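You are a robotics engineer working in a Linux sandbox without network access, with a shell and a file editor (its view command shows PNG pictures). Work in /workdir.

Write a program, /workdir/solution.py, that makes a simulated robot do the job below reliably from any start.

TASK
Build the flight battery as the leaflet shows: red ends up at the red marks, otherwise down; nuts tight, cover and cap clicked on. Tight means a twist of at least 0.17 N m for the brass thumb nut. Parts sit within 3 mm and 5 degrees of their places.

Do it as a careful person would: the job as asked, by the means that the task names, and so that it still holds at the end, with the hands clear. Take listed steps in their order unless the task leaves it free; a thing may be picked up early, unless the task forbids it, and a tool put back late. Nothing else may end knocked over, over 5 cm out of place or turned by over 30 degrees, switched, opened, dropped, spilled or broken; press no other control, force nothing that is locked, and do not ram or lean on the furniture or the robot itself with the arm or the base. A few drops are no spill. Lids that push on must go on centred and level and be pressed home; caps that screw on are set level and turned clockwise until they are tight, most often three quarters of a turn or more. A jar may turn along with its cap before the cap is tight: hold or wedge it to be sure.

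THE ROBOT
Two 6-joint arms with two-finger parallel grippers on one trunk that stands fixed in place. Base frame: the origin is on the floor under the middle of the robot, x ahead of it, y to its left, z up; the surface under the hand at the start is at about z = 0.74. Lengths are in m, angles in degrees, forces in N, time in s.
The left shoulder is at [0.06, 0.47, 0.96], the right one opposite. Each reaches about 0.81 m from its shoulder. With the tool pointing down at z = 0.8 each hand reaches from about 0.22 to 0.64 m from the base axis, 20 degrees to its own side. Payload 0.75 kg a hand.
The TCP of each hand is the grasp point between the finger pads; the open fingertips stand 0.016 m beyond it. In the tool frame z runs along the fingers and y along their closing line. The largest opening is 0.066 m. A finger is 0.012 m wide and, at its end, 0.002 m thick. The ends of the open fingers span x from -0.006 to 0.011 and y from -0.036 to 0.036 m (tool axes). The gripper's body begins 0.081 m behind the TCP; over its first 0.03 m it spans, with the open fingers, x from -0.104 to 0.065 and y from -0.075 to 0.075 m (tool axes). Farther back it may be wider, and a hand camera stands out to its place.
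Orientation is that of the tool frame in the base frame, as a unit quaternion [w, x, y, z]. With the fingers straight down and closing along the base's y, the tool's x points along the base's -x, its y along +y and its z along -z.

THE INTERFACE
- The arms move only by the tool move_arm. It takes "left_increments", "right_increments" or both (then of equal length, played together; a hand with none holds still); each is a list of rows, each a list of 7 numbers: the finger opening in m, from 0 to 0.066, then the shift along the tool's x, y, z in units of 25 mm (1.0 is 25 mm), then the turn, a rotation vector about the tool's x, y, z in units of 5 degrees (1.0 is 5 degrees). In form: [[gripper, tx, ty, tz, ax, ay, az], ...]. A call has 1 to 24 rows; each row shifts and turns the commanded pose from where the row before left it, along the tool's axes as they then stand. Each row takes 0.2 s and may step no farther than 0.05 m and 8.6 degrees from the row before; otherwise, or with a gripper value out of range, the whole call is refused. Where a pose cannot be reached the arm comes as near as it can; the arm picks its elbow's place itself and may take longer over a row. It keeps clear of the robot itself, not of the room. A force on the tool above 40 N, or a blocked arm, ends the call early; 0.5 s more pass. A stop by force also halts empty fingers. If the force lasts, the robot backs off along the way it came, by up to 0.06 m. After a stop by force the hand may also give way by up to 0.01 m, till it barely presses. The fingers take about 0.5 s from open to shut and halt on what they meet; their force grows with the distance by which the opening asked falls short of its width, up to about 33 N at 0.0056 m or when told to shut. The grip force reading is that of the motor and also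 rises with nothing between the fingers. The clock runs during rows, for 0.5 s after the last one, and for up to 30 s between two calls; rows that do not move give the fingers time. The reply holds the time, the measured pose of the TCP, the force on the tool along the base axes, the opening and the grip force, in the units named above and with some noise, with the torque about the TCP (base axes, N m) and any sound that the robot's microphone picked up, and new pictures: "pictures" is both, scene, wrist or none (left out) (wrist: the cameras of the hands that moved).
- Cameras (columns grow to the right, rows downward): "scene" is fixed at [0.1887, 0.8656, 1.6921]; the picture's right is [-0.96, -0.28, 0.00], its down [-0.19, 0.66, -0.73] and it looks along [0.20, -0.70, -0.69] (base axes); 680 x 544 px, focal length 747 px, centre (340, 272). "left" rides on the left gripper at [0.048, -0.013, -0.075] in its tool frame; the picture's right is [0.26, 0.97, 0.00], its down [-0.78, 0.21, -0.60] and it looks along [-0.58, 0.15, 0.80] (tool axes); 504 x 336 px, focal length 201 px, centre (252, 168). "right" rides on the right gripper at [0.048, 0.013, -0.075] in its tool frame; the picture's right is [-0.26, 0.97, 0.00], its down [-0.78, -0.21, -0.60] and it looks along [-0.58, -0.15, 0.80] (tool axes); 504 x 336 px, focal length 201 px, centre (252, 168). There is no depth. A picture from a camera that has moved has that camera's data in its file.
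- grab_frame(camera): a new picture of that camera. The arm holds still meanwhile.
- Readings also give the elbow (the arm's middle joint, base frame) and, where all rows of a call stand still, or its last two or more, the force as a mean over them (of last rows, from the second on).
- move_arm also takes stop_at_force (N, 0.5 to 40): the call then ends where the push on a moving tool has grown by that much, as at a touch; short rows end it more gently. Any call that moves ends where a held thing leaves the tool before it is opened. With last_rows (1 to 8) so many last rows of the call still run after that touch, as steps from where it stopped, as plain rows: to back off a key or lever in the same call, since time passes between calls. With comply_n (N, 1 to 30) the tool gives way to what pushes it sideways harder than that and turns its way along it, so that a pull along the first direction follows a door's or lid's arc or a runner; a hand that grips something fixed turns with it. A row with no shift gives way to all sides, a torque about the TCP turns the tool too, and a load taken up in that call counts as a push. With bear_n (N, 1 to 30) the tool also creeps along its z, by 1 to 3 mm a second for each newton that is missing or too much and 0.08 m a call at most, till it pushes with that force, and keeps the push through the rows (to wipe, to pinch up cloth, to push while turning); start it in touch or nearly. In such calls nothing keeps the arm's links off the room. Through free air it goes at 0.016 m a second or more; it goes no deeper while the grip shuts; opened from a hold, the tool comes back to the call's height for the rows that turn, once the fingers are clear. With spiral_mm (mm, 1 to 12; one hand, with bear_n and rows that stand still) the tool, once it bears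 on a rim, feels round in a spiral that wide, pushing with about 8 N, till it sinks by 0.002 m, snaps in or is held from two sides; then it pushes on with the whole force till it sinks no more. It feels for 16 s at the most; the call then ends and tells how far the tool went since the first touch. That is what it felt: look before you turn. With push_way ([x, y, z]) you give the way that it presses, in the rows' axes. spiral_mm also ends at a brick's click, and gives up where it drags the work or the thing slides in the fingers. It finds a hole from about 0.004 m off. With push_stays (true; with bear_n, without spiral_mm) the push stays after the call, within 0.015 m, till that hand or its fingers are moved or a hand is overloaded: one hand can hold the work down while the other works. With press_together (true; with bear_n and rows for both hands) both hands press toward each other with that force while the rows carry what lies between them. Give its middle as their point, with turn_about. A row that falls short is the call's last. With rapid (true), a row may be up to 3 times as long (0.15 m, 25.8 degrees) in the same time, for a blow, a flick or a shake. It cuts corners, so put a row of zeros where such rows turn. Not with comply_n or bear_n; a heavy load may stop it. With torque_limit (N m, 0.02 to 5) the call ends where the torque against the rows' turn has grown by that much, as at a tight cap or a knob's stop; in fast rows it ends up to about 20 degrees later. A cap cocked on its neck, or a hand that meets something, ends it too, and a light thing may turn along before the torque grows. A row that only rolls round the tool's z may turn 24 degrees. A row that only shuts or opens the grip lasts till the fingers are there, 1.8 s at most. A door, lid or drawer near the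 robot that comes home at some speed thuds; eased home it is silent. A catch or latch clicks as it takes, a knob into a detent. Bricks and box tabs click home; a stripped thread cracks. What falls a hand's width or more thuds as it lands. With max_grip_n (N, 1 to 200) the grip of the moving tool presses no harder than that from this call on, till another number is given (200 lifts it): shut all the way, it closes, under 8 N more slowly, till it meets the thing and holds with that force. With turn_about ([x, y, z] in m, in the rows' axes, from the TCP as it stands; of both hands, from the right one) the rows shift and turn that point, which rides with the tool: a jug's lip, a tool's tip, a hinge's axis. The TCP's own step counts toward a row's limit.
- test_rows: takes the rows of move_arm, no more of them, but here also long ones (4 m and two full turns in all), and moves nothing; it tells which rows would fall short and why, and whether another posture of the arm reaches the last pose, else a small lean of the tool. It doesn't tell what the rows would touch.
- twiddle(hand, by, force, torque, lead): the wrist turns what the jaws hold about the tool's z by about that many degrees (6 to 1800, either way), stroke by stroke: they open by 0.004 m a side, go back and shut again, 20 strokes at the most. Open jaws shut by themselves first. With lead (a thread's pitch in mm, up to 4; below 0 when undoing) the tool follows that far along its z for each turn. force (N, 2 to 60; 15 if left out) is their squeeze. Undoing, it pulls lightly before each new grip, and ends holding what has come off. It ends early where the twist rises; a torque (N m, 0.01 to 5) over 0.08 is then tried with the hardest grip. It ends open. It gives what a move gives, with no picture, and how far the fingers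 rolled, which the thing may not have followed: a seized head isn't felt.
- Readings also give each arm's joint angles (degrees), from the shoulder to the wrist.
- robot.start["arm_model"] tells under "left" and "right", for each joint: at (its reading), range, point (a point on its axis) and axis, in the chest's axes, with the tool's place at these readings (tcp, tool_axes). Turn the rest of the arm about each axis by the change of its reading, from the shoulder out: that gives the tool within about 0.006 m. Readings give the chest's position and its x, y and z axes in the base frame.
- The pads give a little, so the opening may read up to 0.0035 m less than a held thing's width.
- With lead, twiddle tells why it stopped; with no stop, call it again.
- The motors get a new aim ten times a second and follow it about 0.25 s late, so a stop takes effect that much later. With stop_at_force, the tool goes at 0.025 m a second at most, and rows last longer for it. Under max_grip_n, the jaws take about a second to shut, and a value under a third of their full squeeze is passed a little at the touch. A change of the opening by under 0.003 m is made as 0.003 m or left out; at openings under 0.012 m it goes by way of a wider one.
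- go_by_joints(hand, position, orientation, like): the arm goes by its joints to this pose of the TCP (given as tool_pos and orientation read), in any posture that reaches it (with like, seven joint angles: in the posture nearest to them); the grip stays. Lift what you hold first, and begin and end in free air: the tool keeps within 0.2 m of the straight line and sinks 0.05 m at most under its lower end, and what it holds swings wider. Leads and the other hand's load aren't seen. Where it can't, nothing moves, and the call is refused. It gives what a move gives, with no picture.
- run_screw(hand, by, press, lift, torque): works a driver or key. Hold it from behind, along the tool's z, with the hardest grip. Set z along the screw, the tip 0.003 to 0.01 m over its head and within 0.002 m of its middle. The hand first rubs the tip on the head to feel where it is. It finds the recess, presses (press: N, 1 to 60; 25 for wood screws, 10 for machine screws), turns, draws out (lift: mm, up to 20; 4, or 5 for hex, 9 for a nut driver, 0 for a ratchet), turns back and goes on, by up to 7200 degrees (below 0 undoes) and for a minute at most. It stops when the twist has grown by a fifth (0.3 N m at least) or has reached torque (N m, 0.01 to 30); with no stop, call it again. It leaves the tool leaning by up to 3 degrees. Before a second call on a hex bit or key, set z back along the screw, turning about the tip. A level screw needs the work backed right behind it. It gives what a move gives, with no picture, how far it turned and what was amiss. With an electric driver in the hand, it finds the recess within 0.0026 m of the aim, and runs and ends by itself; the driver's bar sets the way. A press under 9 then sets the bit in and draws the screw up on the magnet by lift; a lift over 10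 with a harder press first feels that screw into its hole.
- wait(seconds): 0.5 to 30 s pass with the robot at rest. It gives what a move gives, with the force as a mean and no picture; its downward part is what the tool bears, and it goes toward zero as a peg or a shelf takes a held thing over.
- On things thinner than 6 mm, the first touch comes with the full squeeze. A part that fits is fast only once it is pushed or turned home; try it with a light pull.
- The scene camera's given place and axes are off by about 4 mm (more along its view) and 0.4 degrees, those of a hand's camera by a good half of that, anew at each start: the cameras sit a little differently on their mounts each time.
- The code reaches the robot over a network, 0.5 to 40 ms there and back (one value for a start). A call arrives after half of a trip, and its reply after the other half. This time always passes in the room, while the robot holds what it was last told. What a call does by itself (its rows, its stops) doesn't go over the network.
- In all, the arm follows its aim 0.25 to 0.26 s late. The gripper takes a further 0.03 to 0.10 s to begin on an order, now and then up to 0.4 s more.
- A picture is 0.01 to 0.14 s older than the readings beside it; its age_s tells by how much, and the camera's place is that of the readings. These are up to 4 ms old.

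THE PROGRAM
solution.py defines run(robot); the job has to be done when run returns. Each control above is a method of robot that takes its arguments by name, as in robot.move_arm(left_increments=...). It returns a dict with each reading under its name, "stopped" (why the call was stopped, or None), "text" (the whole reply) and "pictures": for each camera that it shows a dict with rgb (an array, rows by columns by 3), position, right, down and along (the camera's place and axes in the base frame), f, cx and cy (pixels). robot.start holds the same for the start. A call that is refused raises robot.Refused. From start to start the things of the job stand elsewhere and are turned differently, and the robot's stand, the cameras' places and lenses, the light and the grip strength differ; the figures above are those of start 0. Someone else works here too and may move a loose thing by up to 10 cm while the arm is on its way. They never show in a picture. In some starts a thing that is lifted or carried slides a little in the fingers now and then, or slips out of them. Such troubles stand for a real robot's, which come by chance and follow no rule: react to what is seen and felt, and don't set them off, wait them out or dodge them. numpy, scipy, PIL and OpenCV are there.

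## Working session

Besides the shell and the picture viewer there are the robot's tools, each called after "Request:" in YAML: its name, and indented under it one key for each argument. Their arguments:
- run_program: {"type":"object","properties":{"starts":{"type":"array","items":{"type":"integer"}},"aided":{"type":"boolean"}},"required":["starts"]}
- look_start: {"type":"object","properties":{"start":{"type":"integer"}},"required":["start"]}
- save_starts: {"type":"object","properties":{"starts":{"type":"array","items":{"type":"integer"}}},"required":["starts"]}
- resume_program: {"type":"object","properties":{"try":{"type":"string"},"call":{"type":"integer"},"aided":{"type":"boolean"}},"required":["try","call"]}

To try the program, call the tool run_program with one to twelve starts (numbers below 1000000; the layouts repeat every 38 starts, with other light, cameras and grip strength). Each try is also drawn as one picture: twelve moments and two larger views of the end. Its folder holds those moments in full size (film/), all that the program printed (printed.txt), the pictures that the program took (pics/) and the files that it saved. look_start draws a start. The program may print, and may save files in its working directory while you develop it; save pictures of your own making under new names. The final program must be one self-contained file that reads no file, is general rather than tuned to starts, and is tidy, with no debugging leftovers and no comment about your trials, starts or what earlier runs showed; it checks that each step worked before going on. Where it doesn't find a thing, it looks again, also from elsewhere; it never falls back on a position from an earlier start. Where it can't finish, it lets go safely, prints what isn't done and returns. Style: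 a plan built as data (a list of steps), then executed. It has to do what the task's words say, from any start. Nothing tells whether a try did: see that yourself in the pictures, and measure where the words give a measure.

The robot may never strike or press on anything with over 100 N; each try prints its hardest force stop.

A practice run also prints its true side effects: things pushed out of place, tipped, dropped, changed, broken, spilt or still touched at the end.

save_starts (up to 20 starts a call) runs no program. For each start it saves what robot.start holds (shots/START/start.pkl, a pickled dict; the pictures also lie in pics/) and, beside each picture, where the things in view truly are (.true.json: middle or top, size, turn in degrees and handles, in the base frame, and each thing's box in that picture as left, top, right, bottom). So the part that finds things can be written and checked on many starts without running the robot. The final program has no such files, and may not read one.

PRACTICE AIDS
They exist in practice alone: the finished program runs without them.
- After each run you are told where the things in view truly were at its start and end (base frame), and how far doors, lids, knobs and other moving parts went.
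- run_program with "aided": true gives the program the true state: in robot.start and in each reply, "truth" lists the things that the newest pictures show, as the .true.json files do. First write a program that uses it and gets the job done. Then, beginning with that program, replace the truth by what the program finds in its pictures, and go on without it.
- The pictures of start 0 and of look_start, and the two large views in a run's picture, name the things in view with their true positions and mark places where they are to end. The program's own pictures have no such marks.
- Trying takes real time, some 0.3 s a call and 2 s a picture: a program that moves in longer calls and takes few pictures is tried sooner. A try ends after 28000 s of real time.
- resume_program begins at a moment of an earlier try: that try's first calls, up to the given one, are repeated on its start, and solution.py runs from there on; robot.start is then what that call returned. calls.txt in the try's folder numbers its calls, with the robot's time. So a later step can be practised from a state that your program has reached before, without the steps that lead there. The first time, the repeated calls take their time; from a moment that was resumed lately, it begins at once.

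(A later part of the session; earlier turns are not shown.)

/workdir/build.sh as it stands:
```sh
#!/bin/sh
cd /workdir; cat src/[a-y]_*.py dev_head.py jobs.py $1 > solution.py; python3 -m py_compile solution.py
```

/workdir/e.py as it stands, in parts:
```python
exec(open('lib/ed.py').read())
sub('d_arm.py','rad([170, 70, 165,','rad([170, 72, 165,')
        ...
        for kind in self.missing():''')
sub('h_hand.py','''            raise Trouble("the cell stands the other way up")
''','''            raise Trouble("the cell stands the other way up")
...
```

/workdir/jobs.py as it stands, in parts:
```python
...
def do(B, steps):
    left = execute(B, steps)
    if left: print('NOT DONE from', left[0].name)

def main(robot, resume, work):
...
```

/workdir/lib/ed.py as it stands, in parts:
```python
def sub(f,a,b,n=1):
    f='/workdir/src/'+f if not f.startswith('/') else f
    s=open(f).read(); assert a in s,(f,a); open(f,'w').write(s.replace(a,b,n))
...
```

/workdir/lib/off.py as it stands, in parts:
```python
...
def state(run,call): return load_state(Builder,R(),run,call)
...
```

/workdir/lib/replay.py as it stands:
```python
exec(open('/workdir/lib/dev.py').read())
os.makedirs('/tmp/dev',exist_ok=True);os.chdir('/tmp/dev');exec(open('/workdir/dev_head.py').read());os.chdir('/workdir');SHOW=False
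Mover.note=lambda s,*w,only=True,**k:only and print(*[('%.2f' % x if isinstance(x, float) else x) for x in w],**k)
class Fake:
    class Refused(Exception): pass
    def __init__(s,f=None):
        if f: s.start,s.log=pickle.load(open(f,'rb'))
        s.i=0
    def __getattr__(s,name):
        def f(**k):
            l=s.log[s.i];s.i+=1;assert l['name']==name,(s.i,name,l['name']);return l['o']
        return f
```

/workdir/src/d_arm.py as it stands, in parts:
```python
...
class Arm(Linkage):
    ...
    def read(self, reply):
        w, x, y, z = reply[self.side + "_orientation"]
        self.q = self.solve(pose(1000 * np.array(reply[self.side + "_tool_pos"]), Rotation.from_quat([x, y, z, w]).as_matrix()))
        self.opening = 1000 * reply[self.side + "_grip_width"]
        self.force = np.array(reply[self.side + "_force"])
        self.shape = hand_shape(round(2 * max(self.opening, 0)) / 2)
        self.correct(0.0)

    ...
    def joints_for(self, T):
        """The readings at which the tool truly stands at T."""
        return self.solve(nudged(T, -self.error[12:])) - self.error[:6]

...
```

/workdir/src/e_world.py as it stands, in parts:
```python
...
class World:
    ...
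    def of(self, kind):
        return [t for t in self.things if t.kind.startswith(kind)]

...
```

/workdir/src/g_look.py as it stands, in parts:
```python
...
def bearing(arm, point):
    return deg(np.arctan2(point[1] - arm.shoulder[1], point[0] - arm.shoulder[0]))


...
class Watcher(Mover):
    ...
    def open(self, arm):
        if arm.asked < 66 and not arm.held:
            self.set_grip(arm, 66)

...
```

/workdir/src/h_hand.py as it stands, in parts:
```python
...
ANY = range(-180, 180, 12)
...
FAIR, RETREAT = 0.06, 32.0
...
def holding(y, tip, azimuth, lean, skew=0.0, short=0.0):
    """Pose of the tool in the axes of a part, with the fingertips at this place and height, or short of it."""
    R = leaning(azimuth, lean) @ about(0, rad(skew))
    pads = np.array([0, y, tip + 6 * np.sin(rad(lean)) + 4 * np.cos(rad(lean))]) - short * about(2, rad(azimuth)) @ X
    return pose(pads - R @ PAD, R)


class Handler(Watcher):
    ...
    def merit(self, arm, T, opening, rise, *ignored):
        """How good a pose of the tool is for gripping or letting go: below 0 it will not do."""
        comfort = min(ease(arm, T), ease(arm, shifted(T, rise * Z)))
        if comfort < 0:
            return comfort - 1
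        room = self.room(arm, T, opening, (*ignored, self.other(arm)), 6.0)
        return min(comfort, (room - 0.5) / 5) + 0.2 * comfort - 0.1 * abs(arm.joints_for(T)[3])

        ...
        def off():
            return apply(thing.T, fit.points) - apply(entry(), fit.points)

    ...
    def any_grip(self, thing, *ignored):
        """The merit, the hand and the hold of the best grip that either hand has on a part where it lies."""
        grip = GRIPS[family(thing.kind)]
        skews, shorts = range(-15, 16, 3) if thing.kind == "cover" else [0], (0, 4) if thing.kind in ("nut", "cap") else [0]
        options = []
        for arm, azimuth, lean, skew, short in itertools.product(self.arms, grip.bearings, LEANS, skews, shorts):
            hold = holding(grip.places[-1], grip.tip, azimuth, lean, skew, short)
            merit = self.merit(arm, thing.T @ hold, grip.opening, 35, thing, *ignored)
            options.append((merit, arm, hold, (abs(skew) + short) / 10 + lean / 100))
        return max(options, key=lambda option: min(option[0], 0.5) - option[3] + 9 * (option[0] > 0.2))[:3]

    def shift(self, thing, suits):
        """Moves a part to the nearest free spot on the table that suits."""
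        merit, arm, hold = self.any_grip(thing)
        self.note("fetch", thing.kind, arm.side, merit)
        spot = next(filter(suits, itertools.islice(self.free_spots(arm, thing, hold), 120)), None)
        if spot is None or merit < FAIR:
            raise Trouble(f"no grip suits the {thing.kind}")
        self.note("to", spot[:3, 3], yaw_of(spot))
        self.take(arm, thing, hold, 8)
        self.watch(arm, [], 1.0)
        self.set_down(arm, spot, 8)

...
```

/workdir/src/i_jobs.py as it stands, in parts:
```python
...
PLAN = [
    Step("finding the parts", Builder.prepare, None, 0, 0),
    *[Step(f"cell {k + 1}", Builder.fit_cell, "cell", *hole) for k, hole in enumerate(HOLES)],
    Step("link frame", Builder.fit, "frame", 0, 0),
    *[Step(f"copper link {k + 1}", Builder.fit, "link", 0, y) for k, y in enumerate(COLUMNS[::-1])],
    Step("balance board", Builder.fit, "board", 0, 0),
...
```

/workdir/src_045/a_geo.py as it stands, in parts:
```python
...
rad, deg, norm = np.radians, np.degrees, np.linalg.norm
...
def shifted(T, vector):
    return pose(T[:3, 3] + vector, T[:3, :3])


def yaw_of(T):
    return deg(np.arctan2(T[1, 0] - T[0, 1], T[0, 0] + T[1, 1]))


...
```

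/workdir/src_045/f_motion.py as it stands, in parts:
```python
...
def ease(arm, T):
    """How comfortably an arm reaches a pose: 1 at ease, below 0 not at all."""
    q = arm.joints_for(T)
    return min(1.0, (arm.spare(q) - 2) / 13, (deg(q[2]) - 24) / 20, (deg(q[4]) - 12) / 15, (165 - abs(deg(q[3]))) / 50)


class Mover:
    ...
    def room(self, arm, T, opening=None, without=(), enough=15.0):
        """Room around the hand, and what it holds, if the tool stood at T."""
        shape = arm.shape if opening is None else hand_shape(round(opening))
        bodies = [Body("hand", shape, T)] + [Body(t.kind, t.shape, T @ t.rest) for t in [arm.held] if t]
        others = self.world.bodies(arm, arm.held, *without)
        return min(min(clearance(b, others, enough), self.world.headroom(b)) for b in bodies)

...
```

```bash
cd /workdir && cat src/i_jobs.py dev_head.py jobs.py full.py
```

```text
# ------------------------------------------------------------------ the job

# How a part is fitted: by which hand, on what, and the heights in that thing's axes at which it enters its guides,
# is let go, and sits. Its points have to enter; the first leads, lined up as closely as allowed, and is felt in by
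# stages (depth, swing). Its left side is tipped down by tilts (degrees) as it enters and as it is let go.
# It comes down this far aside, to pass its neighbours.
Fit = collections.namedtuple("Fit", "side on entry release seat points allowed stages tilts aside",
                             defaults=[(0, 0), 0 * Y])
MIDDLE, ENDS = [0 * Y], [63 * Y, -63 * Y]
FITS = {
    "cell": Fit("left", "base", BLOCK_TOP, 25, 3.6, MIDDLE, spread(0.9, (2, 2, 10)), [(2.5, 0)], aside=4 * Y - 3 * X),
    "frame": Fit("left", "base", STUD_TOP, 76, 73.2, ENDS, spread(0.8, (0.6, 1.5, 0.6)), [(2, 0), (9, 1)], (1.6, 0)),
    "link": Fit("right", "frame", 7.5, 4.8, 2.9, MIDDLE, spread(1.0, (2, 2, 1.5)), [(2.6, 0)], (-4, -4)),
    "board": Fit("right", "base", STUD_TOP, 92, 90.2, ENDS, spread(0.8, (0.6, 1.5, 0.6)), [(2, 0), (8, 1)], (1.6, 0)),
    "nut": Fit("right", "base", STUD_TOP, 99, 97.9, MIDDLE, spread(0.8, (1, 1, 10)), [(3.5, 0)]),
    "cover": Fit("right", "base", 106, 37, BLOCK_TOP, MIDDLE + ENDS, spread(1.2, 1), [(6, 0.5)]),
    "cap": Fit("right", "board", 33, 27, 24.3, MIDDLE, spread(0.8, (1.5, 1.5, 10)), [(2, 0)]),
}


class Builder(Handler):
    """The steps of the leaflet."""

    def prepare(self, *_):
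        if not self.world.things:
            self.begin()
        self.search(("rack",) + LOOSE)
        self.read_marks()
        if "rack" in self.missing():
            raise Trouble("the cells are not found")

    def choose(self, arm, kind, target, rise):
        """The loose part of a kind that is best taken to a pose, with the grip and its final pose."""
        def suits(spot):
            merit, hold, _ = self.plan(arm, thing, spot, target, rise)
            return merit > FAIR and self.merit(arm, spot @ hold, GRIPS[family(thing.kind)].opening, 35, thing) > 0.8

        self.find("cover")
        self.find(family(kind))
        loose = sorted((t for t in self.world.of(kind) if not t.placed), key=lambda t: norm(t.T[:3, 3] - arm.shoulder))
        loose = [t for t in loose if norm((t.T - target)[:3, 3]) < 40] or loose[:1 if kind.startswith("cell") else 4]
        if not loose:
            raise Trouble(f"no {kind} is found")
        options = [(*self.plan(arm, t, t.T, target, rise), t) for t in loose]
        merit, hold, final, thing = max(options, key=lambda option: option[0])
        self.note("choose", kind, merit)
        if merit < FAIR and self.any_grip(thing)[0] < FAIR:
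            self.uncover(thing)
            merit, hold, final = self.plan(arm, thing, thing.T, target, rise)
        if merit < FAIR:
            self.shift(thing, suits)
            merit, hold, final = self.plan(arm, thing, thing.T, target, rise)
        self.note("hold", merit, apply(hold, PAD), tilt_of(hold @ pose(rotation=DOWN)))
        return thing, hold, final

    def observe(self, arm, support, poses):
        """Posts the other hand where it sees the held part enter its place and stays clear of the work."""
        thing = arm.held
        hand = hand_shape(GRIPS[family(thing.kind)].opening)
        busy = [Body("hand", hand, shifted(T @ inverse(thing.rest), z * Z)) for T in poses for z in (15, -25, 60, 105)]
        busy += [Body(thing.kind, thing.shape, shifted(T, z * Z)) for T in poses for z in (0, 40)]
        self.post(self.other(arm), Body(thing.kind, thing.shape, shifted(poses[0], 12 * Z)), support, busy + [arm])

    def bring(self, kind, x, y):
        """Takes a part and leads it down its guides. Gives the hand and the part's pose by height."""
        world, fit = self.world, FITS[family(kind)]
        arm, support = getattr(self, fit.side), world.of(fit.on)[0]
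        tipped, eased = (pose(fit.points[0], about(0, -rad(tilt))) @ pose(-fit.points[0]) for tilt in fit.tilts)
        target = support.T @ flat(x, y, fit.release) @ eased
        thing, hold, final = self.choose(arm, kind, target, max(fit.entry - fit.release + 11, RETREAT))
        yaw = yaw_of(inverse(target) @ final)

        def place(height):
            return support.T @ flat(x, y, height, yaw)

        inside = norm((thing.T - final)[:3, 3]) < 40
        self.take(arm, thing, hold, max(25, inside * ((place(fit.entry) - thing.T)[2, 3] + 12)))
        self.mark("lifted")
        self.travel(arm, shifted(place(fit.entry) @ tipped @ inverse(thing.rest), fit.aside + 24 * Z))
        spots = [(x, y)] + (HOLES[:2] + HOLES[-2:]) * (family(thing.kind) == "cell")
        self.observe(arm, support, [support.T @ flat(*spot, fit.entry, yaw) for spot in spots])
        marks = [support] + world.of("cover") * (kind == "cap")
        self.insert(arm, lambda: place(fit.entry) @ tipped, lambda: place(fit.release) @ eased, fit, marks)
        return arm, place

    def inspect(self, arm, thing, place):
        """Makes sure that a part which a hand has left sits at place(); one that is not yet fast may stand higher."""
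        world, points = self.world, np.array(FITS[family(thing.kind)].points)
        allowed = 2.6 + 3 * Z * (thing.kind in ("nut", "cover", "cap") and not thing.clicked)
        for roll in (None, 0, 40):
            if roll is not None:
                self.behold(arm, apply(place(), thing.shape.middle), 190, roll)
            world.loosen(world.base, spread((0.3, 0.3, 0.02), (0.02, 0.02, 0.15)))
            views = [self.picture(eye) for eye in self.arms]
            for view in views:
                world.sight(view, world.base)
                world.mind_cover(view)
            for doubt in (spread((0.5, 0.5, 1.5), 1), spread((2, 2, 6), 4), spread(6, 12)):
                world.put(thing, place(), doubt)
                seen = [world.sight(view, thing) for view in views]
                off = apply(thing.T, points) - apply(place(), points)
                self.note("seated", thing.kind, seen, *[v.share for v in views], off.ravel(), deg(twist_between(place(), thing.T)[3:]))
                if any(seen):
                    break
            thing.placed = any(seen) and (np.abs(off) < allowed).all() and tilt_of(thing.T) < 4
            if thing.placed:
                return
        if not any(seen):
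            world.forget(thing)
        raise Trouble(f"the {thing.kind} does not sit in its place")

    def landed(self, kind, x, y):
        """Whether a part that was left or lost at its place sits there after all."""
        world, fit = self.world, FITS[family(kind)]
        support = world.of(fit.on)[0]

        def place():
            return support.T @ flat(x, y, fit.seat)

        if family(kind) in self.missing() and norm((world.last_seen.get(family(kind), X) - place()[:3, 3])[:2]) < 25:
            world.add(kind, place(), spread(1, 1))
        for thing in world.of(kind):
            if not thing.placed and norm((thing.T - place())[:3, 3]) < 3:
                with contextlib.suppress(Trouble):
                    self.inspect(getattr(self, fit.side), thing, place)
                    return True
        return False

    def fit(self, kind, x, y):
        if self.landed(kind, x, y):
            return
        arm, place = self.bring(kind, x, y)
        thing, seat = arm.held, FITS[family(kind)].seat
        self.mark("lowered")
        thing.clicked = kind == "cap" and self.press(arm, 20)
        self.let_go(arm, place(seat), spread(0.5, 1))
        self.inspect(arm, thing, lambda: place(seat))

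    def fit_cell(self, kind, x, y):
        self.fit(kind + (", red up" if (x, y) in self.marked else ", red down"), x, y)

    def push(self, kind, opening, newtons):
        """Presses on the top of a part with the fingertips."""
        arm, thing = self.right, self.world.of(kind)[0]
        if thing.clicked:
            return
        top = flat(*thing.T[:3, 3] + thing.shape.points[:, 2].max() * Z)
        poses = [top @ holding(0, 0, bearing(arm, top[:3, 3]), lean) for lean in LEANS]
        T = next(T for T in poses if min(ease(arm, T), ease(arm, shifted(T, 25 * Z))) > 0.4)
        self.set_grip(arm, opening)
        self.travel(arm, shifted(T, 25 * Z))
        self.glide(arm, shifted(T, 5 * Z), 4)
        self.settle(arm, shifted(T, 2 * Z), PAD, spread(2, 3), above=True)
        self.dip(arm, (arm.T - T)[2, 3] + 1)
        self.note("touch", (arm.T - T)[:3, 3])
        thing.clicked = self.press(arm, newtons)
        self.note("after", (arm.T - T)[:3, 3])
        self.glide(arm, shifted(T, 30 * Z), 6)
        if not thing.clicked:
            raise Trouble(f"the {kind} does not click")
        self.inspect(arm, thing, lambda: self.world.of(FITS[kind].on)[0].T @ flat(0, 0, FITS[kind].seat))

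    def recover(self):
        """Frees the hands of what they still hold after a step has gone wrong."""
        for arm in self.arms:
            if arm.held:
                self.unload(arm)

    def withdraw(self, *_):
        self.recover()
        for arm in self.arms:
            self.park(arm)

    def stroke(self, arm, nut):
        """The lean, and the bearings from first to last, that give a hand its longest clockwise turn of a nut."""
        T, options, azimuths = flat(*nut.T[:3, 3]), [], range(120, -121, -4)
        for lean in range(20, 46, 5):
            holds = [T @ holding(0, GRIPS["nut"].tip, azimuth, lean) for azimuth in azimuths]
            fits = [arm.joints_for(G)[2] > rad(37) and self.merit(arm, G, 34, 25, nut) > 0.2 for G in holds]
            for good, run in itertools.groupby(zip(fits, azimuths), key=lambda pair: pair[0]):
                bearings = [azimuth for _, azimuth in run]
                if good and len(bearings) > 5:
                    options.append((len(bearings) - lean / 2, lean, bearings))
        if not options:
            raise Trouble("the nut is out of reach")
        return max(options)[1:]

    def gauge(self, arm, nut):
        """The gap between a nut and the board, by a new picture."""
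        world, view = self.world, self.picture(arm)
        world.loosen(world.base, spread((0.2, 0.2, 0.02), (0.02, 0.02, 0.1)))
        world.loosen(nut, spread((0.3, 0.3, 1), 0.3))
        for thing in (world.base, world.of("board")[0]):
            world.sight(view, thing)
        seen = world.sight(view, nut, 0.5)
        self.note("gauge", seen, view.share, apply(inverse(world.base.T), nut.T[:3, 3]), apply(inverse(world.base.T), world.of("board")[0].T[:3, 3]))
        return (nut.T - world.base.T)[2, 3] - BOARD_TOP

    def screw(self, gap, x, y):
        """Turns a nut down, stroke by stroke, till it has this gap to the board or, with None, till it is tight."""
        arm = self.left if y > 0 else self.right
        nut = min(self.world.of("nut"), key=lambda t: norm(t.T[:3, 3] - apply(self.world.base.T, (x, y, BOARD_TOP))))
        self.make_way(arm)
        lean, bearings = self.stroke(arm, nut)
        self.note("stroke", lean, bearings[0], bearings[-1])

        def tool(azimuth, rise):
            return flat(*nut.T[:3, 3] + rise * Z) @ holding(0, GRIPS["nut"].tip, azimuth, lean)

        def swing(start, end, rise, **options):
            steps = np.linspace(start, end, int(abs(end - start) / 7) + 2)[1:]
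            return self.follow(arm, [arm.joints_for(tool(azimuth, rise)) for azimuth in steps], **options)

        def turn_once(limit):
            """Makes one stroke. Tells whether the twist rose to the limit."""
            self.settle(arm, tool(bearings[0], 0.5), PAD, spread((2.5, 2.5, 3.2), 3))
            self.set_grip(arm, 0)
            if arm.opening < GRIPS["nut"].width - 5:
                raise Trouble("the fingers missed the nut")
            reply = swing(bearings[0], bearings[-1], 0, torque_limit=limit)
            azimuth = deg(np.arctan2(arm.T[1, 2], arm.T[0, 2]))
            self.note("turned", azimuth, arm.opening, reply["stopped"], reply[arm.side + "_wrist_torque"], deg(arm.q - arm.aim), [x for x in reply['text'].split('\n') if not x.startswith(('left', 'right', 'chest', 'time', 'stopped'))])
            self.set_grip(arm, 35)
            swing(azimuth, bearings[0], 1)
            return "torque" in (reply["stopped"] or "") or reply[arm.side + "_wrist_torque"][2] > limit + 0.1

        self.set_grip(arm, 35)
        for _ in range(10):
            self.travel(arm, tool(bearings[0], 25))
            self.gauge(arm, nut)
            self.glide(arm, tool(bearings[0], 0), 4)
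            left = self.gauge(arm, nut) - (gap or 0)
            strokes = 5 if gap is None else min(5, round(left / (PITCH * np.ptp(bearings) / 360)))
            tight = any(turn_once(TIGHT) for _ in range(strokes))
            if tight and not turn_once(HOME):
                turn_once(HOME)
            self.glide(arm, shifted(arm.T, 25 * Z), 6)
            if tight or strokes < 5:
                return
        raise Trouble("the nut does not get tight")


PITCH, TIGHT, HOME = 1.0, 0.25, 0.35
Step = collections.namedtuple("Step", "name skill kind x y")
PLAN = [
    Step("finding the parts", Builder.prepare, None, 0, 0),
    *[Step(f"cell {k + 1}", Builder.fit_cell, "cell", *hole) for k, hole in enumerate(HOLES)],
    Step("link frame", Builder.fit, "frame", 0, 0),
    *[Step(f"copper link {k + 1}", Builder.fit, "link", 0, y) for k, y in enumerate(COLUMNS[::-1])],
    Step("balance board", Builder.fit, "board", 0, 0),
    Step("left thumb nut", Builder.fit, "nut", 0, STUDS[1]),
    Step("right thumb nut", Builder.fit, "nut", 0, STUDS[0]),
    Step("running the right nut down", Builder.screw, 1.2, 0, STUDS[0]),
    Step("tightening the left nut", Builder.screw, None, 0, STUDS[1]),
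    Step("tightening the right nut", Builder.screw, None, 0, STUDS[0]),
    Step("cover", Builder.fit, "cover", 0, 0),
    Step("clicking the cover on", Builder.push, "cover", 34, 28),
    Step("cap", Builder.fit, "cap", 0, 0),
    Step("clicking the cap on", Builder.push, "cap", 6, 26),
    Step("clearing the hands", Builder.withdraw, None, 0, 0),
]


def execute(builder, plan):
    """Does the steps in their order, each with a few attempts. Gives those that are left undone."""
    for k, step in enumerate(plan):
        for _ in range(6):
            try:
                builder.recover()
                step.skill(builder, *step[2:])
                builder.mark(step.name)
                break
            except (Trouble, builder.robot.Refused) as trouble:
                print(f"{step.name}: {trouble}")
                builder.note("TROUBLE", step.name, trouble)
        else:
            return plan[k:]
    return []


import pickle, time
LOG = []
MARKED = [(-12.5, 37.5), (-12.5, -12.5), (12.5, 12.5), (12.5, -37.5)]
class Spy:
    """Logs calls for offline study."""
    def __init__(s, robot): s.r, s.start, s.Refused = robot, robot.start, robot.Refused
    def __getattr__(s, name):
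        def f(**k):
            o = getattr(s.r, name)(**k)
            LOG.append(dict(name=name, args=k, o=o, aims=[a.aim.copy() for a in BENCH.arms]))
            return o
        return f

np.set_printoptions(precision=2, suppress=True, linewidth=200)
NOTES = open('notes.txt', 'w')
def note(self, *words, only=True, **k):
    if only: print(len(LOG) + FIRST, *[('%.2f' % w if isinstance(w, float) else w) for w in words], file=NOTES, flush=True, **k)
Mover.note = note
View.surprise = View.share = 0.0
_sight = World.sight
def sight(self, view, body, *a, **k):
    view.fitted = None
    r = _sight(self, view, body, *a, **k)
    if view.fitted is not None and SHOW:
        edges, off, trust = view.fitted
        lo = np.maximum(edges.pixel.min(0) - 14, 0).astype(int); hi = np.minimum(edges.pixel.max(0) + 14, view.size).astype(int)
        s = 400 / max(hi - lo)
        im = cv2.resize((255 * (np.clip(view.rgb[lo[1]:hi[1], lo[0]:hi[0], ::-1], 0, 255) / 255) ** .7).astype('u1'), None, fx=s, fy=s, interpolation=cv2.INTER_CUBIC)
        for p, o, t in zip(edges.pixel, off, trust):
            cv2.circle(im, tuple(np.round(((p + .5 - lo) * s - .5) * 16).astype(int)), 14, (0, 255, 0) if t > .3 and abs(o) < .8 else (0, 0, 255) if t > .3 else (255, 0, 255), -1, cv2.LINE_AA, 4)
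        cv2.imwrite('fit_%04d_%s_%s.jpg' % (len(LOG) + FIRST, view.arm.side[0], body.kind.replace(', red ', '_')), im[::-1, ::-1])
    return r
World.sight = sight
SHOW = False
FIRST = 0
def save_state(B, tag=''):
    W = B.world
    arms = [{k: v for k, v in a.__dict__.items() if k not in ('shape', 'held', 'view')} for a in B.arms]
    things = [dict({k: v for k, v in t.__dict__.items() if k not in ('shape', 'hand')}, hand=t.hand and t.hand.side) for t in W.things]
    extra = {k: v for k, v in B.__dict__.items() if k not in ('robot', 'left', 'right', 'arms', 'world')}
    pickle.dump(dict(P=W.P, arms=arms, things=things, extra=extra, last_seen=W.last_seen, leaflet=[(b.T, b.shape.points[:, 1].max() - 210) for b in W.leaflet], calls=len(LOG) + FIRST), open('state_%d.pkl' % (len(LOG) + FIRST), 'wb'))
    B.note('STATE', tag)
def load_state(cls, robot, run, call):
    global FIRST
    import glob, re
    f = glob.glob('/workdir/runs/%s*/state_%d.pkl' % (run if '_' in run else run + '_start', call))[0]
    d = pickle.load(open(f, 'rb')); FIRST = d['calls']; st = int(f.split('_start')[1].split('/')[0])
    now, robot.start = getattr(robot, 'start', None), pickle.load(open('/workdir/shots/0/start.pkl', 'rb'))
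    B = cls(robot); W = B.world; W.last_seen = d.get('last_seen', {}); W.P = d['P']; B.__dict__.update(d['extra'])
    for a, s in zip(B.arms, d['arms']):
        a.__dict__.update(s); a.stale = s.get('stale', np.inf); a.shape = hand_shape(round(2 * a.opening) / 2); a.view = View(robot.start['pictures'][a.side]); a.view.arm = a
    for s in d['things']:
        t = Thing(s['kind'], s['rest']); t.__dict__.update(s); t.hand = s['hand'] and getattr(B, s['hand'])
        if t.hand: t.hand.held = t
        W.things.append(t); W.members.append(t)
        if t.kind == 'base': t.shape = base_shape(getattr(B, 'marked', MARKED))
    W.leaflet = [Body('leaflet', leaflet_shape(m, 12), T) for T, m in d.get('leaflet', [(flat(815, -30, TABLE), 8)])]
    if now and 'left_tool_pos' in now:
        for a in B.arms: a.read(now)
    return B

Builder.mark = save_state
def do(B, steps):
    left = execute(B, steps)
    if left: print('NOT DONE from', left[0].name)

def main(robot, resume, work):
    global BENCH
    robot = Spy(robot); start = robot.start
    BENCH = B = load_state(Builder, robot, *resume) if resume else Builder(robot)
    t = time.process_time()
    try: work(B)
    except Trouble as e: print('TROUBLE', e)
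    finally: pickle.dump((start, LOG), open('log.pkl', 'wb')); save_state(B, 'end')
    print(len(LOG), round(time.process_time() - t))
def run(robot): main(robot, None, lambda B: do(B, PLAN))
```

```bash
cd /workdir && cat lib/off.py && cat planall.py && cat check.py && ls runs | tail -30
```

```text
exec(open('/workdir/lib/replay.py').read())
class R:
    start=None
    class Refused(Exception): pass
def state(run,call): return load_state(Builder,R(),run,call)
def getlog(run):
    return pickle.load(open(glob.glob('/workdir/runs/%s/log.pkl'%run)[0],'rb'))
class Feed:
    """Replays a log's readings, whatever is asked."""
    class Refused(Exception): pass
    def __init__(s,start): s.start=start
def fresh(run):
    start,L=getlog(run); B=Builder(Feed(start))
    for arm in B.arms:
        arm.view=B.world.view(arm,start['pictures'][arm.side]); B.world.sight(arm.view,arm)
    return B,L
def feed(B,l):
    if l['name']=='grab_frame':
        arm=getattr(B,l['args']['camera']); arm.view=B.world.view(arm,l['o']['pictures'][arm.side]); return arm.view
    for arm in B.arms:
        before=arm.T; arm.read(l['o']); tw=twist_between(before,arm.T); B.world.drift(arm,0.5+norm(tw[:3])+150*norm(tw[3:]))
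def truth(o):
    t=o.get('truth') or []
    if isinstance(t,dict): t=[x for v in t.values() for x in (v['things'] if isinstance(v,dict) else v)]
    return t
class End(BaseException): pass
class Tape:
    """Replays a log call by call; ends at a given call or where the program asks for something else."""
    class Refused(Exception): pass
    def __init__(s,run,upto=None): s.start,s.L=getlog(run); s.k=0; s.upto=upto or len(s.L)
    def __getattr__(s,name):
        def f(**k):
            if s.k>=s.upto: raise End('end at %d'%s.k)
            l=s.L[s.k]
            if l['name']!=name or (name=='grab_frame' and l['args']!=k): raise End('diverged at %d: %s for %s'%(s.k,name,l['name']))
            s.k+=1; LOG.append(None); return l['o']
        return f
def tape(run,upto=None,resume=None,plan=None):
    global FIRST
    LOG.clear(); FIRST=0
    r=Tape(run,upto)
    if resume:
        B=load_state(Builder,R(),run,resume); B.robot=r; r.k=resume
        for a in B.arms: a.read([l for l in r.L[:resume] if l['name']!='grab_frame'][-1]['o'])
    else: B=Builder(r)
    Builder.mark=lambda *a:None
    try: execute(B,plan or PLAN)
    except End as e: print(e)
    return B
"""Plans links, board, nuts, cover and cap for recorded layouts without the robot."""
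exec(open('/workdir/lib/off.py').read())
import multiprocessing as mp
Mover.note=lambda *a,**k:None
def layouts():
    out={}
    for d in sorted(glob.glob('/workdir/runs/04[0-24-9]_start*')+glob.glob('/workdir/runs/05*_start*')):
        s=int(d.split('start')[1])%38
        for f in sorted(glob.glob(d+'/state_*.pkl'),key=lambda f:int(f.split('state_')[1][:-4]))[:1]:
            st=pickle.load(open(f,'rb'))
            if st['calls']<120 and sum(t['kind'] in LOOSE for t in st['things'])==10: out[s]=(d.split('/')[-1],st['calls'])
    return out
def dry(B):
    W=B.world; out=[]
    for a in B.arms:
        a.q=a.joints_for(pose((330,330*a.sign,980),leaning(-27*a.sign,5))); a.correct(0.0)
    for h in HOLES: W.add('cell',W.base.T@flat(*h,3.6),spread(1,1)).placed=True
    def take(arm,thing,hold,lift=0): arm.t=thing; out.append('[%s %s l%d'%(arm.side[0],thing.kind,tilt_of(hold@pose(rotation=DOWN))))
    def set_down(arm,spot,h=0): out.append('>%d,%d]'%tuple(spot[:2,3])); arm.t.rest=spot
    B.take,B.set_down,B.watch=take,set_down,lambda *a:None
    for step in PLAN:
        if step.skill is Builder.fit:
            fit=FITS[step.kind]; arm=getattr(B,fit.side); sup=W.of(fit.on)[0]
            try:
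                thing,hold,final=B.choose(arm,step.kind,sup.T@flat(step.x,step.y,fit.release)@pose(rotation=about(0,-rad(fit.tilts[1]))),max(32,fit.entry-fit.release+11))
                m=B.plan(arm,thing,thing.T,sup.T@flat(step.x,step.y,fit.release)@pose(rotation=about(0,-rad(fit.tilts[1]))),max(32,fit.entry-fit.release+11))[0]
                out.append('%s %.2f/%d'%(step.kind[:2],m,round(tilt_of(hold@pose(rotation=DOWN)))))
            except Trouble as e:
                out.append('FAIL %s'%e); thing=[t for t in W.of(step.kind) if not t.placed][0]
            thing.rest=sup.T@flat(step.x,step.y,fit.seat if step.kind!='nut' else 92); thing.placed=True
    return ' '.join(out)
def one(a):
    s,(run,call)=a
    return '%2d %s'%(s,dry(state(run,call)))
if __name__=='__main__':
    L=sorted(layouts().items())
    if len(sys.argv)>1: L=[l for l in L if str(l[0]) in sys.argv[1:]]
    with mp.Pool(os.cpu_count()) as p:
        for r in p.imap(one,L): print(r,flush=True)
"""True pose of every listed part at the end (aided runs), against its place."""
exec(open('/workdir/lib/off.py').read())
NOM={'round cell':786.4,'link frame':829.2,'copper link':830.2,'balance board':854.2,'brass thumb nut':847,'battery cover':821.8,'connector cap':870}
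for f in sorted(glob.glob('runs/%s_*'%sys.argv[1]),key=lambda f:int(f.split('start')[1])):
    if not os.path.exists(f+'/log.pkl'): continue
    start,L=getlog(f.split('/')[1]); ts=[t for t in truth(L[-1]['o']) if t['name'] in NOM]
    cells=[1000*np.array(t['centre']) for t in ts if t['name']=='round cell' and t['centre'][0]>.55 and abs(t['centre'][1]+.03)<.06]
    if len(cells)<8: print(f.split('/')[1],len(cells),'cells'); continue
    base=np.mean(cells,0); bad=[]
    for t in ts:
        p=1000*np.array(t['centre']); d=p-base
        places={'round cell':HOLES,'copper link':[(0,y) for y in COLUMNS],'brass thumb nut':[(0,y) for y in STUDS]}.get(t['name'],[(0,0)])
        k=min(places,key=lambda q:norm(d[:2]-q)); v=np.r_[d[:2]-k,p[2]-NOM[t['name']],t.get('tilt',0)%180]
        up=t['name']=='round cell' and (t.get('tilt',0)>90)
        if t['name']=='round cell':
            v[3]=t['tilt'] if k in MARKED else 180-t['tilt']
        else: v[3]=max(t['tilt'],abs(wrapped(t['yaw']+90,180)) if 'nut' not in t['name'] and 'cap' not in t['name'] else 0)
        if norm(v[:2])>2.3 or abs(v[2])>1.2 or v[3]>3: bad.append('%s%s %s'%(t['name'].split()[-1],k,np.round(v,0)))
    print(f.split('/')[1],len(ts),'parts',*bad)
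042_start7
042_start8
043_start13
043_start3
043_start6
043_start9
044_start20
044_start21
044_start22
044_start23
044_start24
044_start25
044_start26
044_start27
044_start38
044_start39
044_start53
044_start55
045_start23
045_start24
045_start25
045_start27
045_start42
045_start45
045_start49
045_start53
045_start55
045_start57
045_start60
045_start65
```

```bash
cd /workdir && cat > t13.py <<'EOF'
exec(open('/workdir/lib/off.py').read())
B=state('045_start65',922)
cap=B.world.of('cap')[0]; print(cap.T[:3,3])
arm=B.right
res=[]
for az in range(-30,50,3):
  for lean in range(45,66,2):
    for short in (0,2,4,6):
        hold=holding(0,4,az-yaw_of(cap.T),lean,0,short)
        T=cap.T@hold
        q=arm.joints_for(T)
        res.append((B.merit(arm,T,40,35,cap),az,lean,short,ease(arm,T),ease(arm,shifted(T,35*Z)),B.room(arm,T,40,(cap,B.left),6.0),deg(q).round(0)))
res.sort(key=lambda r:-r[0])
for r in res[:25]: print(np.round(r[:7],2),r[7])
EOF
OMP_NUM_THREADS=1 python3 t13.py; tail -15 runs/045_start65/notes.txt
```

```text
[ 791.22 -347.6   740.  ]
[ 0.09  9.   51.    6.    0.09  0.4   6.  ] [11. 69. 46. -5. 16. -1.]
[ 0.09 12.   51.    6.    0.08  0.41  6.  ] [ 10.  69.  46.   7.  16. -15.]
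[ 0.08 15.   53.    6.    0.11  0.25  6.  ] [  9.  69.  48.  25.  14. -35.]
[ 0.06  6.   51.    6.    0.08  0.42  6.  ] [ 12.  69.  46. -17.  16.  13.]
[ 0.06  3.   53.    6.    0.1   0.29  6.  ] [ 12.  69.  47. -35.  14.  33.]
[ 0.05  6.   53.    4.    0.07  0.22  6.  ] [ 12.  69.  47. -21.  13.  17.]
[ 0.05 15.   51.    6.    0.06  0.41  6.  ] [  9.  69.  45.  17.  17. -28.]
[ 0.04 12.   53.    4.    0.05  0.2   6.  ] [ 10.  69.  47.  10.  13. -18.]
[ 0.04  9.   51.    4.    0.04  0.39  6.  ] [11. 69. 45. -5. 16. -1.]
[ 0.04  9.   53.    2.    0.04  0.22  6.  ] [11. 69. 46. -6. 13. -0.]
[ 0.03 15.   53.    4.    0.06  0.29  6.  ] [  9.  69.  46.  23.  14. -34.]
[ 0.03 18.   55.    6.    0.09  0.2   6.  ] [  8.  69.  49.  46.  13. -58.]
[ 0.03 12.   51.    4.    0.04  0.38  6.  ] [ 10.  70.  44.   6.  16. -15.]
[ 0.03 18.   53.    6.    0.07  0.39  6.  ] [  8.  69.  47.  34.  16. -47.]
[ 0.03 12.   53.    2.    0.04  0.24  6.  ] [ 10.  70.  46.   9.  13. -18.]
[ 0.03  9.   49.    6.    0.03  0.37  6.  ] [11. 70. 43. -5. 19. -1.]
[ 0.02 12.   49.    6.    0.02  0.36  6.  ] [ 10.  70.  43.   4.  20. -13.]
[ 0.02  3.   51.    6.    0.05  0.4   6.  ] [ 12.  69.  45. -27.  18.  25.]
[ 0.02  9.   53.    4.    0.02  0.18  6.  ] [11. 69. 47. -6. 12. -0.]
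[ 0.01  0.   55.    6.    0.09  0.26  6.  ] [ 13.  69.  48. -55.  14.  54.]
[ 0.01  6.   51.    4.    0.03  0.38  6.  ] [ 12.  70.  44. -17.  17.  12.]
[ 0.01  3.   53.    4.    0.05  0.33  6.  ] [ 12.  69.  46. -33.  15.  31.]
[ 0.    6.   53.    2.    0.03  0.26  6.  ] [ 12.  70.  46. -20.  14.  16.]
[ 0.    6.   53.    6.    0.03  0.19  6.  ] [ 12.  68.  48. -22.  12.  18.]
[-0.   18.   55.    4.    0.06  0.23  6.  ] [  8.  69.  48.  44.  14. -56.]
922 fetch cap right -1.13
922 TROUBLE cap no grip suits the cap
922 choose cap -1.13
922 fetch cap right -1.13
922 TROUBLE cap no grip suits the cap
922 choose cap -1.13
922 fetch cap right -1.13
922 TROUBLE cap no grip suits the cap
922 choose cap -1.13
922 fetch cap right -1.13
922 TROUBLE cap no grip suits the cap
922 choose cap -1.13
922 fetch cap right -1.13
922 TROUBLE cap no grip suits the cap
922 STATE end
```

```bash
cd /workdir && cat lib/ed.py && python3 - <<'EOF'
exec(open('lib/ed.py').read())
sub('h_hand.py','''            hold = holding(grip.places[-1], grip.tip, azimuth, lean, skew, short)
''','''            if grip.bearings is ANY:
                azimuth += bearing(arm, thing.T[:3, 3]) - yaw_of(thing.T)
            hold = holding(grip.places[-1], grip.tip, azimuth, lean, skew, short)
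''')
sub('h_hand.py','if spot is None or merit < FAIR:','if spot is None or merit < 0:')
EOF
cat > t13.py <<'EOF'
exec(open('/workdir/lib/off.py').read())
B=state('045_start65',922)
cap=B.world.of('cap')[0]; print(cap.T[:3,3])
m,arm,hold=B.any_grip(cap); print(m,arm.side,deg(arm.joints_for(cap.T@hold)))
EOF
OMP_NUM_THREADS=1 python3 t13.py; grep -n STATE runs/045_start65/notes.txt | tail -5; tail -5 runs/045_start65/calls.txt
```

```text
def sub(f,a,b,n=1):
    f='/workdir/src/'+f if not f.startswith('/') else f
    s=open(f).read(); assert a in s,(f,a); open(f,'w').write(s.replace(a,b,n))
def between(f,a,b,new):
    """Replace from the start of a up to (not including) b; b=None: to the end."""
    f='/workdir/src/'+f if not f.startswith('/') else f
    s=open(f).read(); i=s.index(a); j=len(s) if b is None else s.index(b,i+1)
    open(f,'w').write(s[:i]+new+s[j:])
[ 791.22 -347.6   740.  ]
0.007699470029780543 right [10.53 69.85 43.22 -3.34 18.16 -3.36]
616:871 STATE lifted
636:895 STATE lowered
638:899 STATE cover
647:912 STATE clicking the cover on
670:922 STATE end
918 1587.0 s grab_frame
919 1590.2 s move_arm
920 1590.2 s grab_frame
921 1595.0 s move_arm
922 1595.0 s grab_frame
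```

```bash
cd /workdir && python3 - <<'EOF'
exec(open('lib/ed.py').read())
sub('h_hand.py','min(option[0], 0.5) - option[3] + 9 * (option[0] > 0.2))[:3]','min(option[0], 0.5) + (9 - option[3]) * (option[0] > 0.2))[:3]')
EOF
OMP_NUM_THREADS=1 python3 t13.py; cat > e.py <<'EOF'
def run(robot): main(robot, ('045_start65', 922), lambda B: do(B, PLAN[-3:]))
EOF
./build.sh e.py
```

```text
[ 791.22 -347.6   740.  ]
0.01862528484946387 right [10.53 68.89 47.03 -3.34 12.31 -3.36]
```

Request:
resume_program:
  try: "045_start65"
  call: 922
  aided: true

```text
start 65: the program ran to its end; ended at 1674 s after 55 calls; force stops 0; side effects: none; picture: runs/046_start65/film.png
truly, at the start (base frame, m): round cell middle [0.339, 0.19, 0.781], turned 116.0 degrees; round cell middle [0.384, 0.212, 0.781], turned 116.0 degrees; round cell middle [0.361, 0.145, 0.781], turned 116.0 degrees; round cell middle [0.406, 0.167, 0.781], turned 116.0 degrees; round cell middle [0.383, 0.1, 0.781], turned 116.0 degrees; round cell middle [0.428, 0.122, 0.781], turned 116.0 degrees; round cell middle [0.406, 0.055, 0.781], turned 116.0 degrees; round cell middle [0.45, 0.077, 0.781], turned 116.0 degrees; link frame middle [0.611, 0.221, 0.748], turned -79.0 degrees; copper link middle [0.423, -0.177, 0.746], turned -97.0 degrees; copper link middle [0.393, -0.235, 0.746], turned -59.0 degrees; copper link middle [0.471, -0.287, 0.746], turned -114.0 degrees; copper link middle [0.372, -0.326, 0.746], turned -116.0 degrees; balance board middle [0.552, -0.242, 0.756], turned -94.0 degrees; brass thumb nut middle [0.55, -0.41, 0.747], turned -110.0 degrees; brass thumb nut middle [0.605, -0.409, 0.747], turned -67.0 degrees
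truly, at the end (base frame, m): battery cover middle [0.574, -0.03, 0.822], turned -90.0 degrees; connector cap middle [0.575, -0.03, 0.869], turned -94.0 degrees; thumb nut middle [0.47, -0.478, 0.749], turned -90.0 degrees; cell holder middle [0.395, 0.133, 0.751], turned -64.0 degrees; thumb nut middle [0.47, -0.535, 0.749], turned -90.0 degrees; thumb nut middle [0.528, -0.478, 0.749], turned -90.0 degrees; thumb nut middle [0.528, -0.535, 0.749], turned -90.0 degrees; stub aerial middle [0.59, -0.475, 0.761], turned -90.0 degrees; nose camera middle [0.587, -0.535, 0.752], turned -90.0 degrees; motor arm middle [0.47, -0.641, 0.754], turned -90.0 degrees; small battery middle [0.655, -0.505, 0.753], turned -90.0 degrees; battery base middle [0.574, -0.03, 0.799], turned -90.0 degrees; motor arm middle [0.528, -0.641, 0.754], turned -90.0 degrees
55 4
```

```bash
cd /workdir && ./build.sh full.py && rm -rf src_047 && cp -r src src_047
```

```text
(no output)
```

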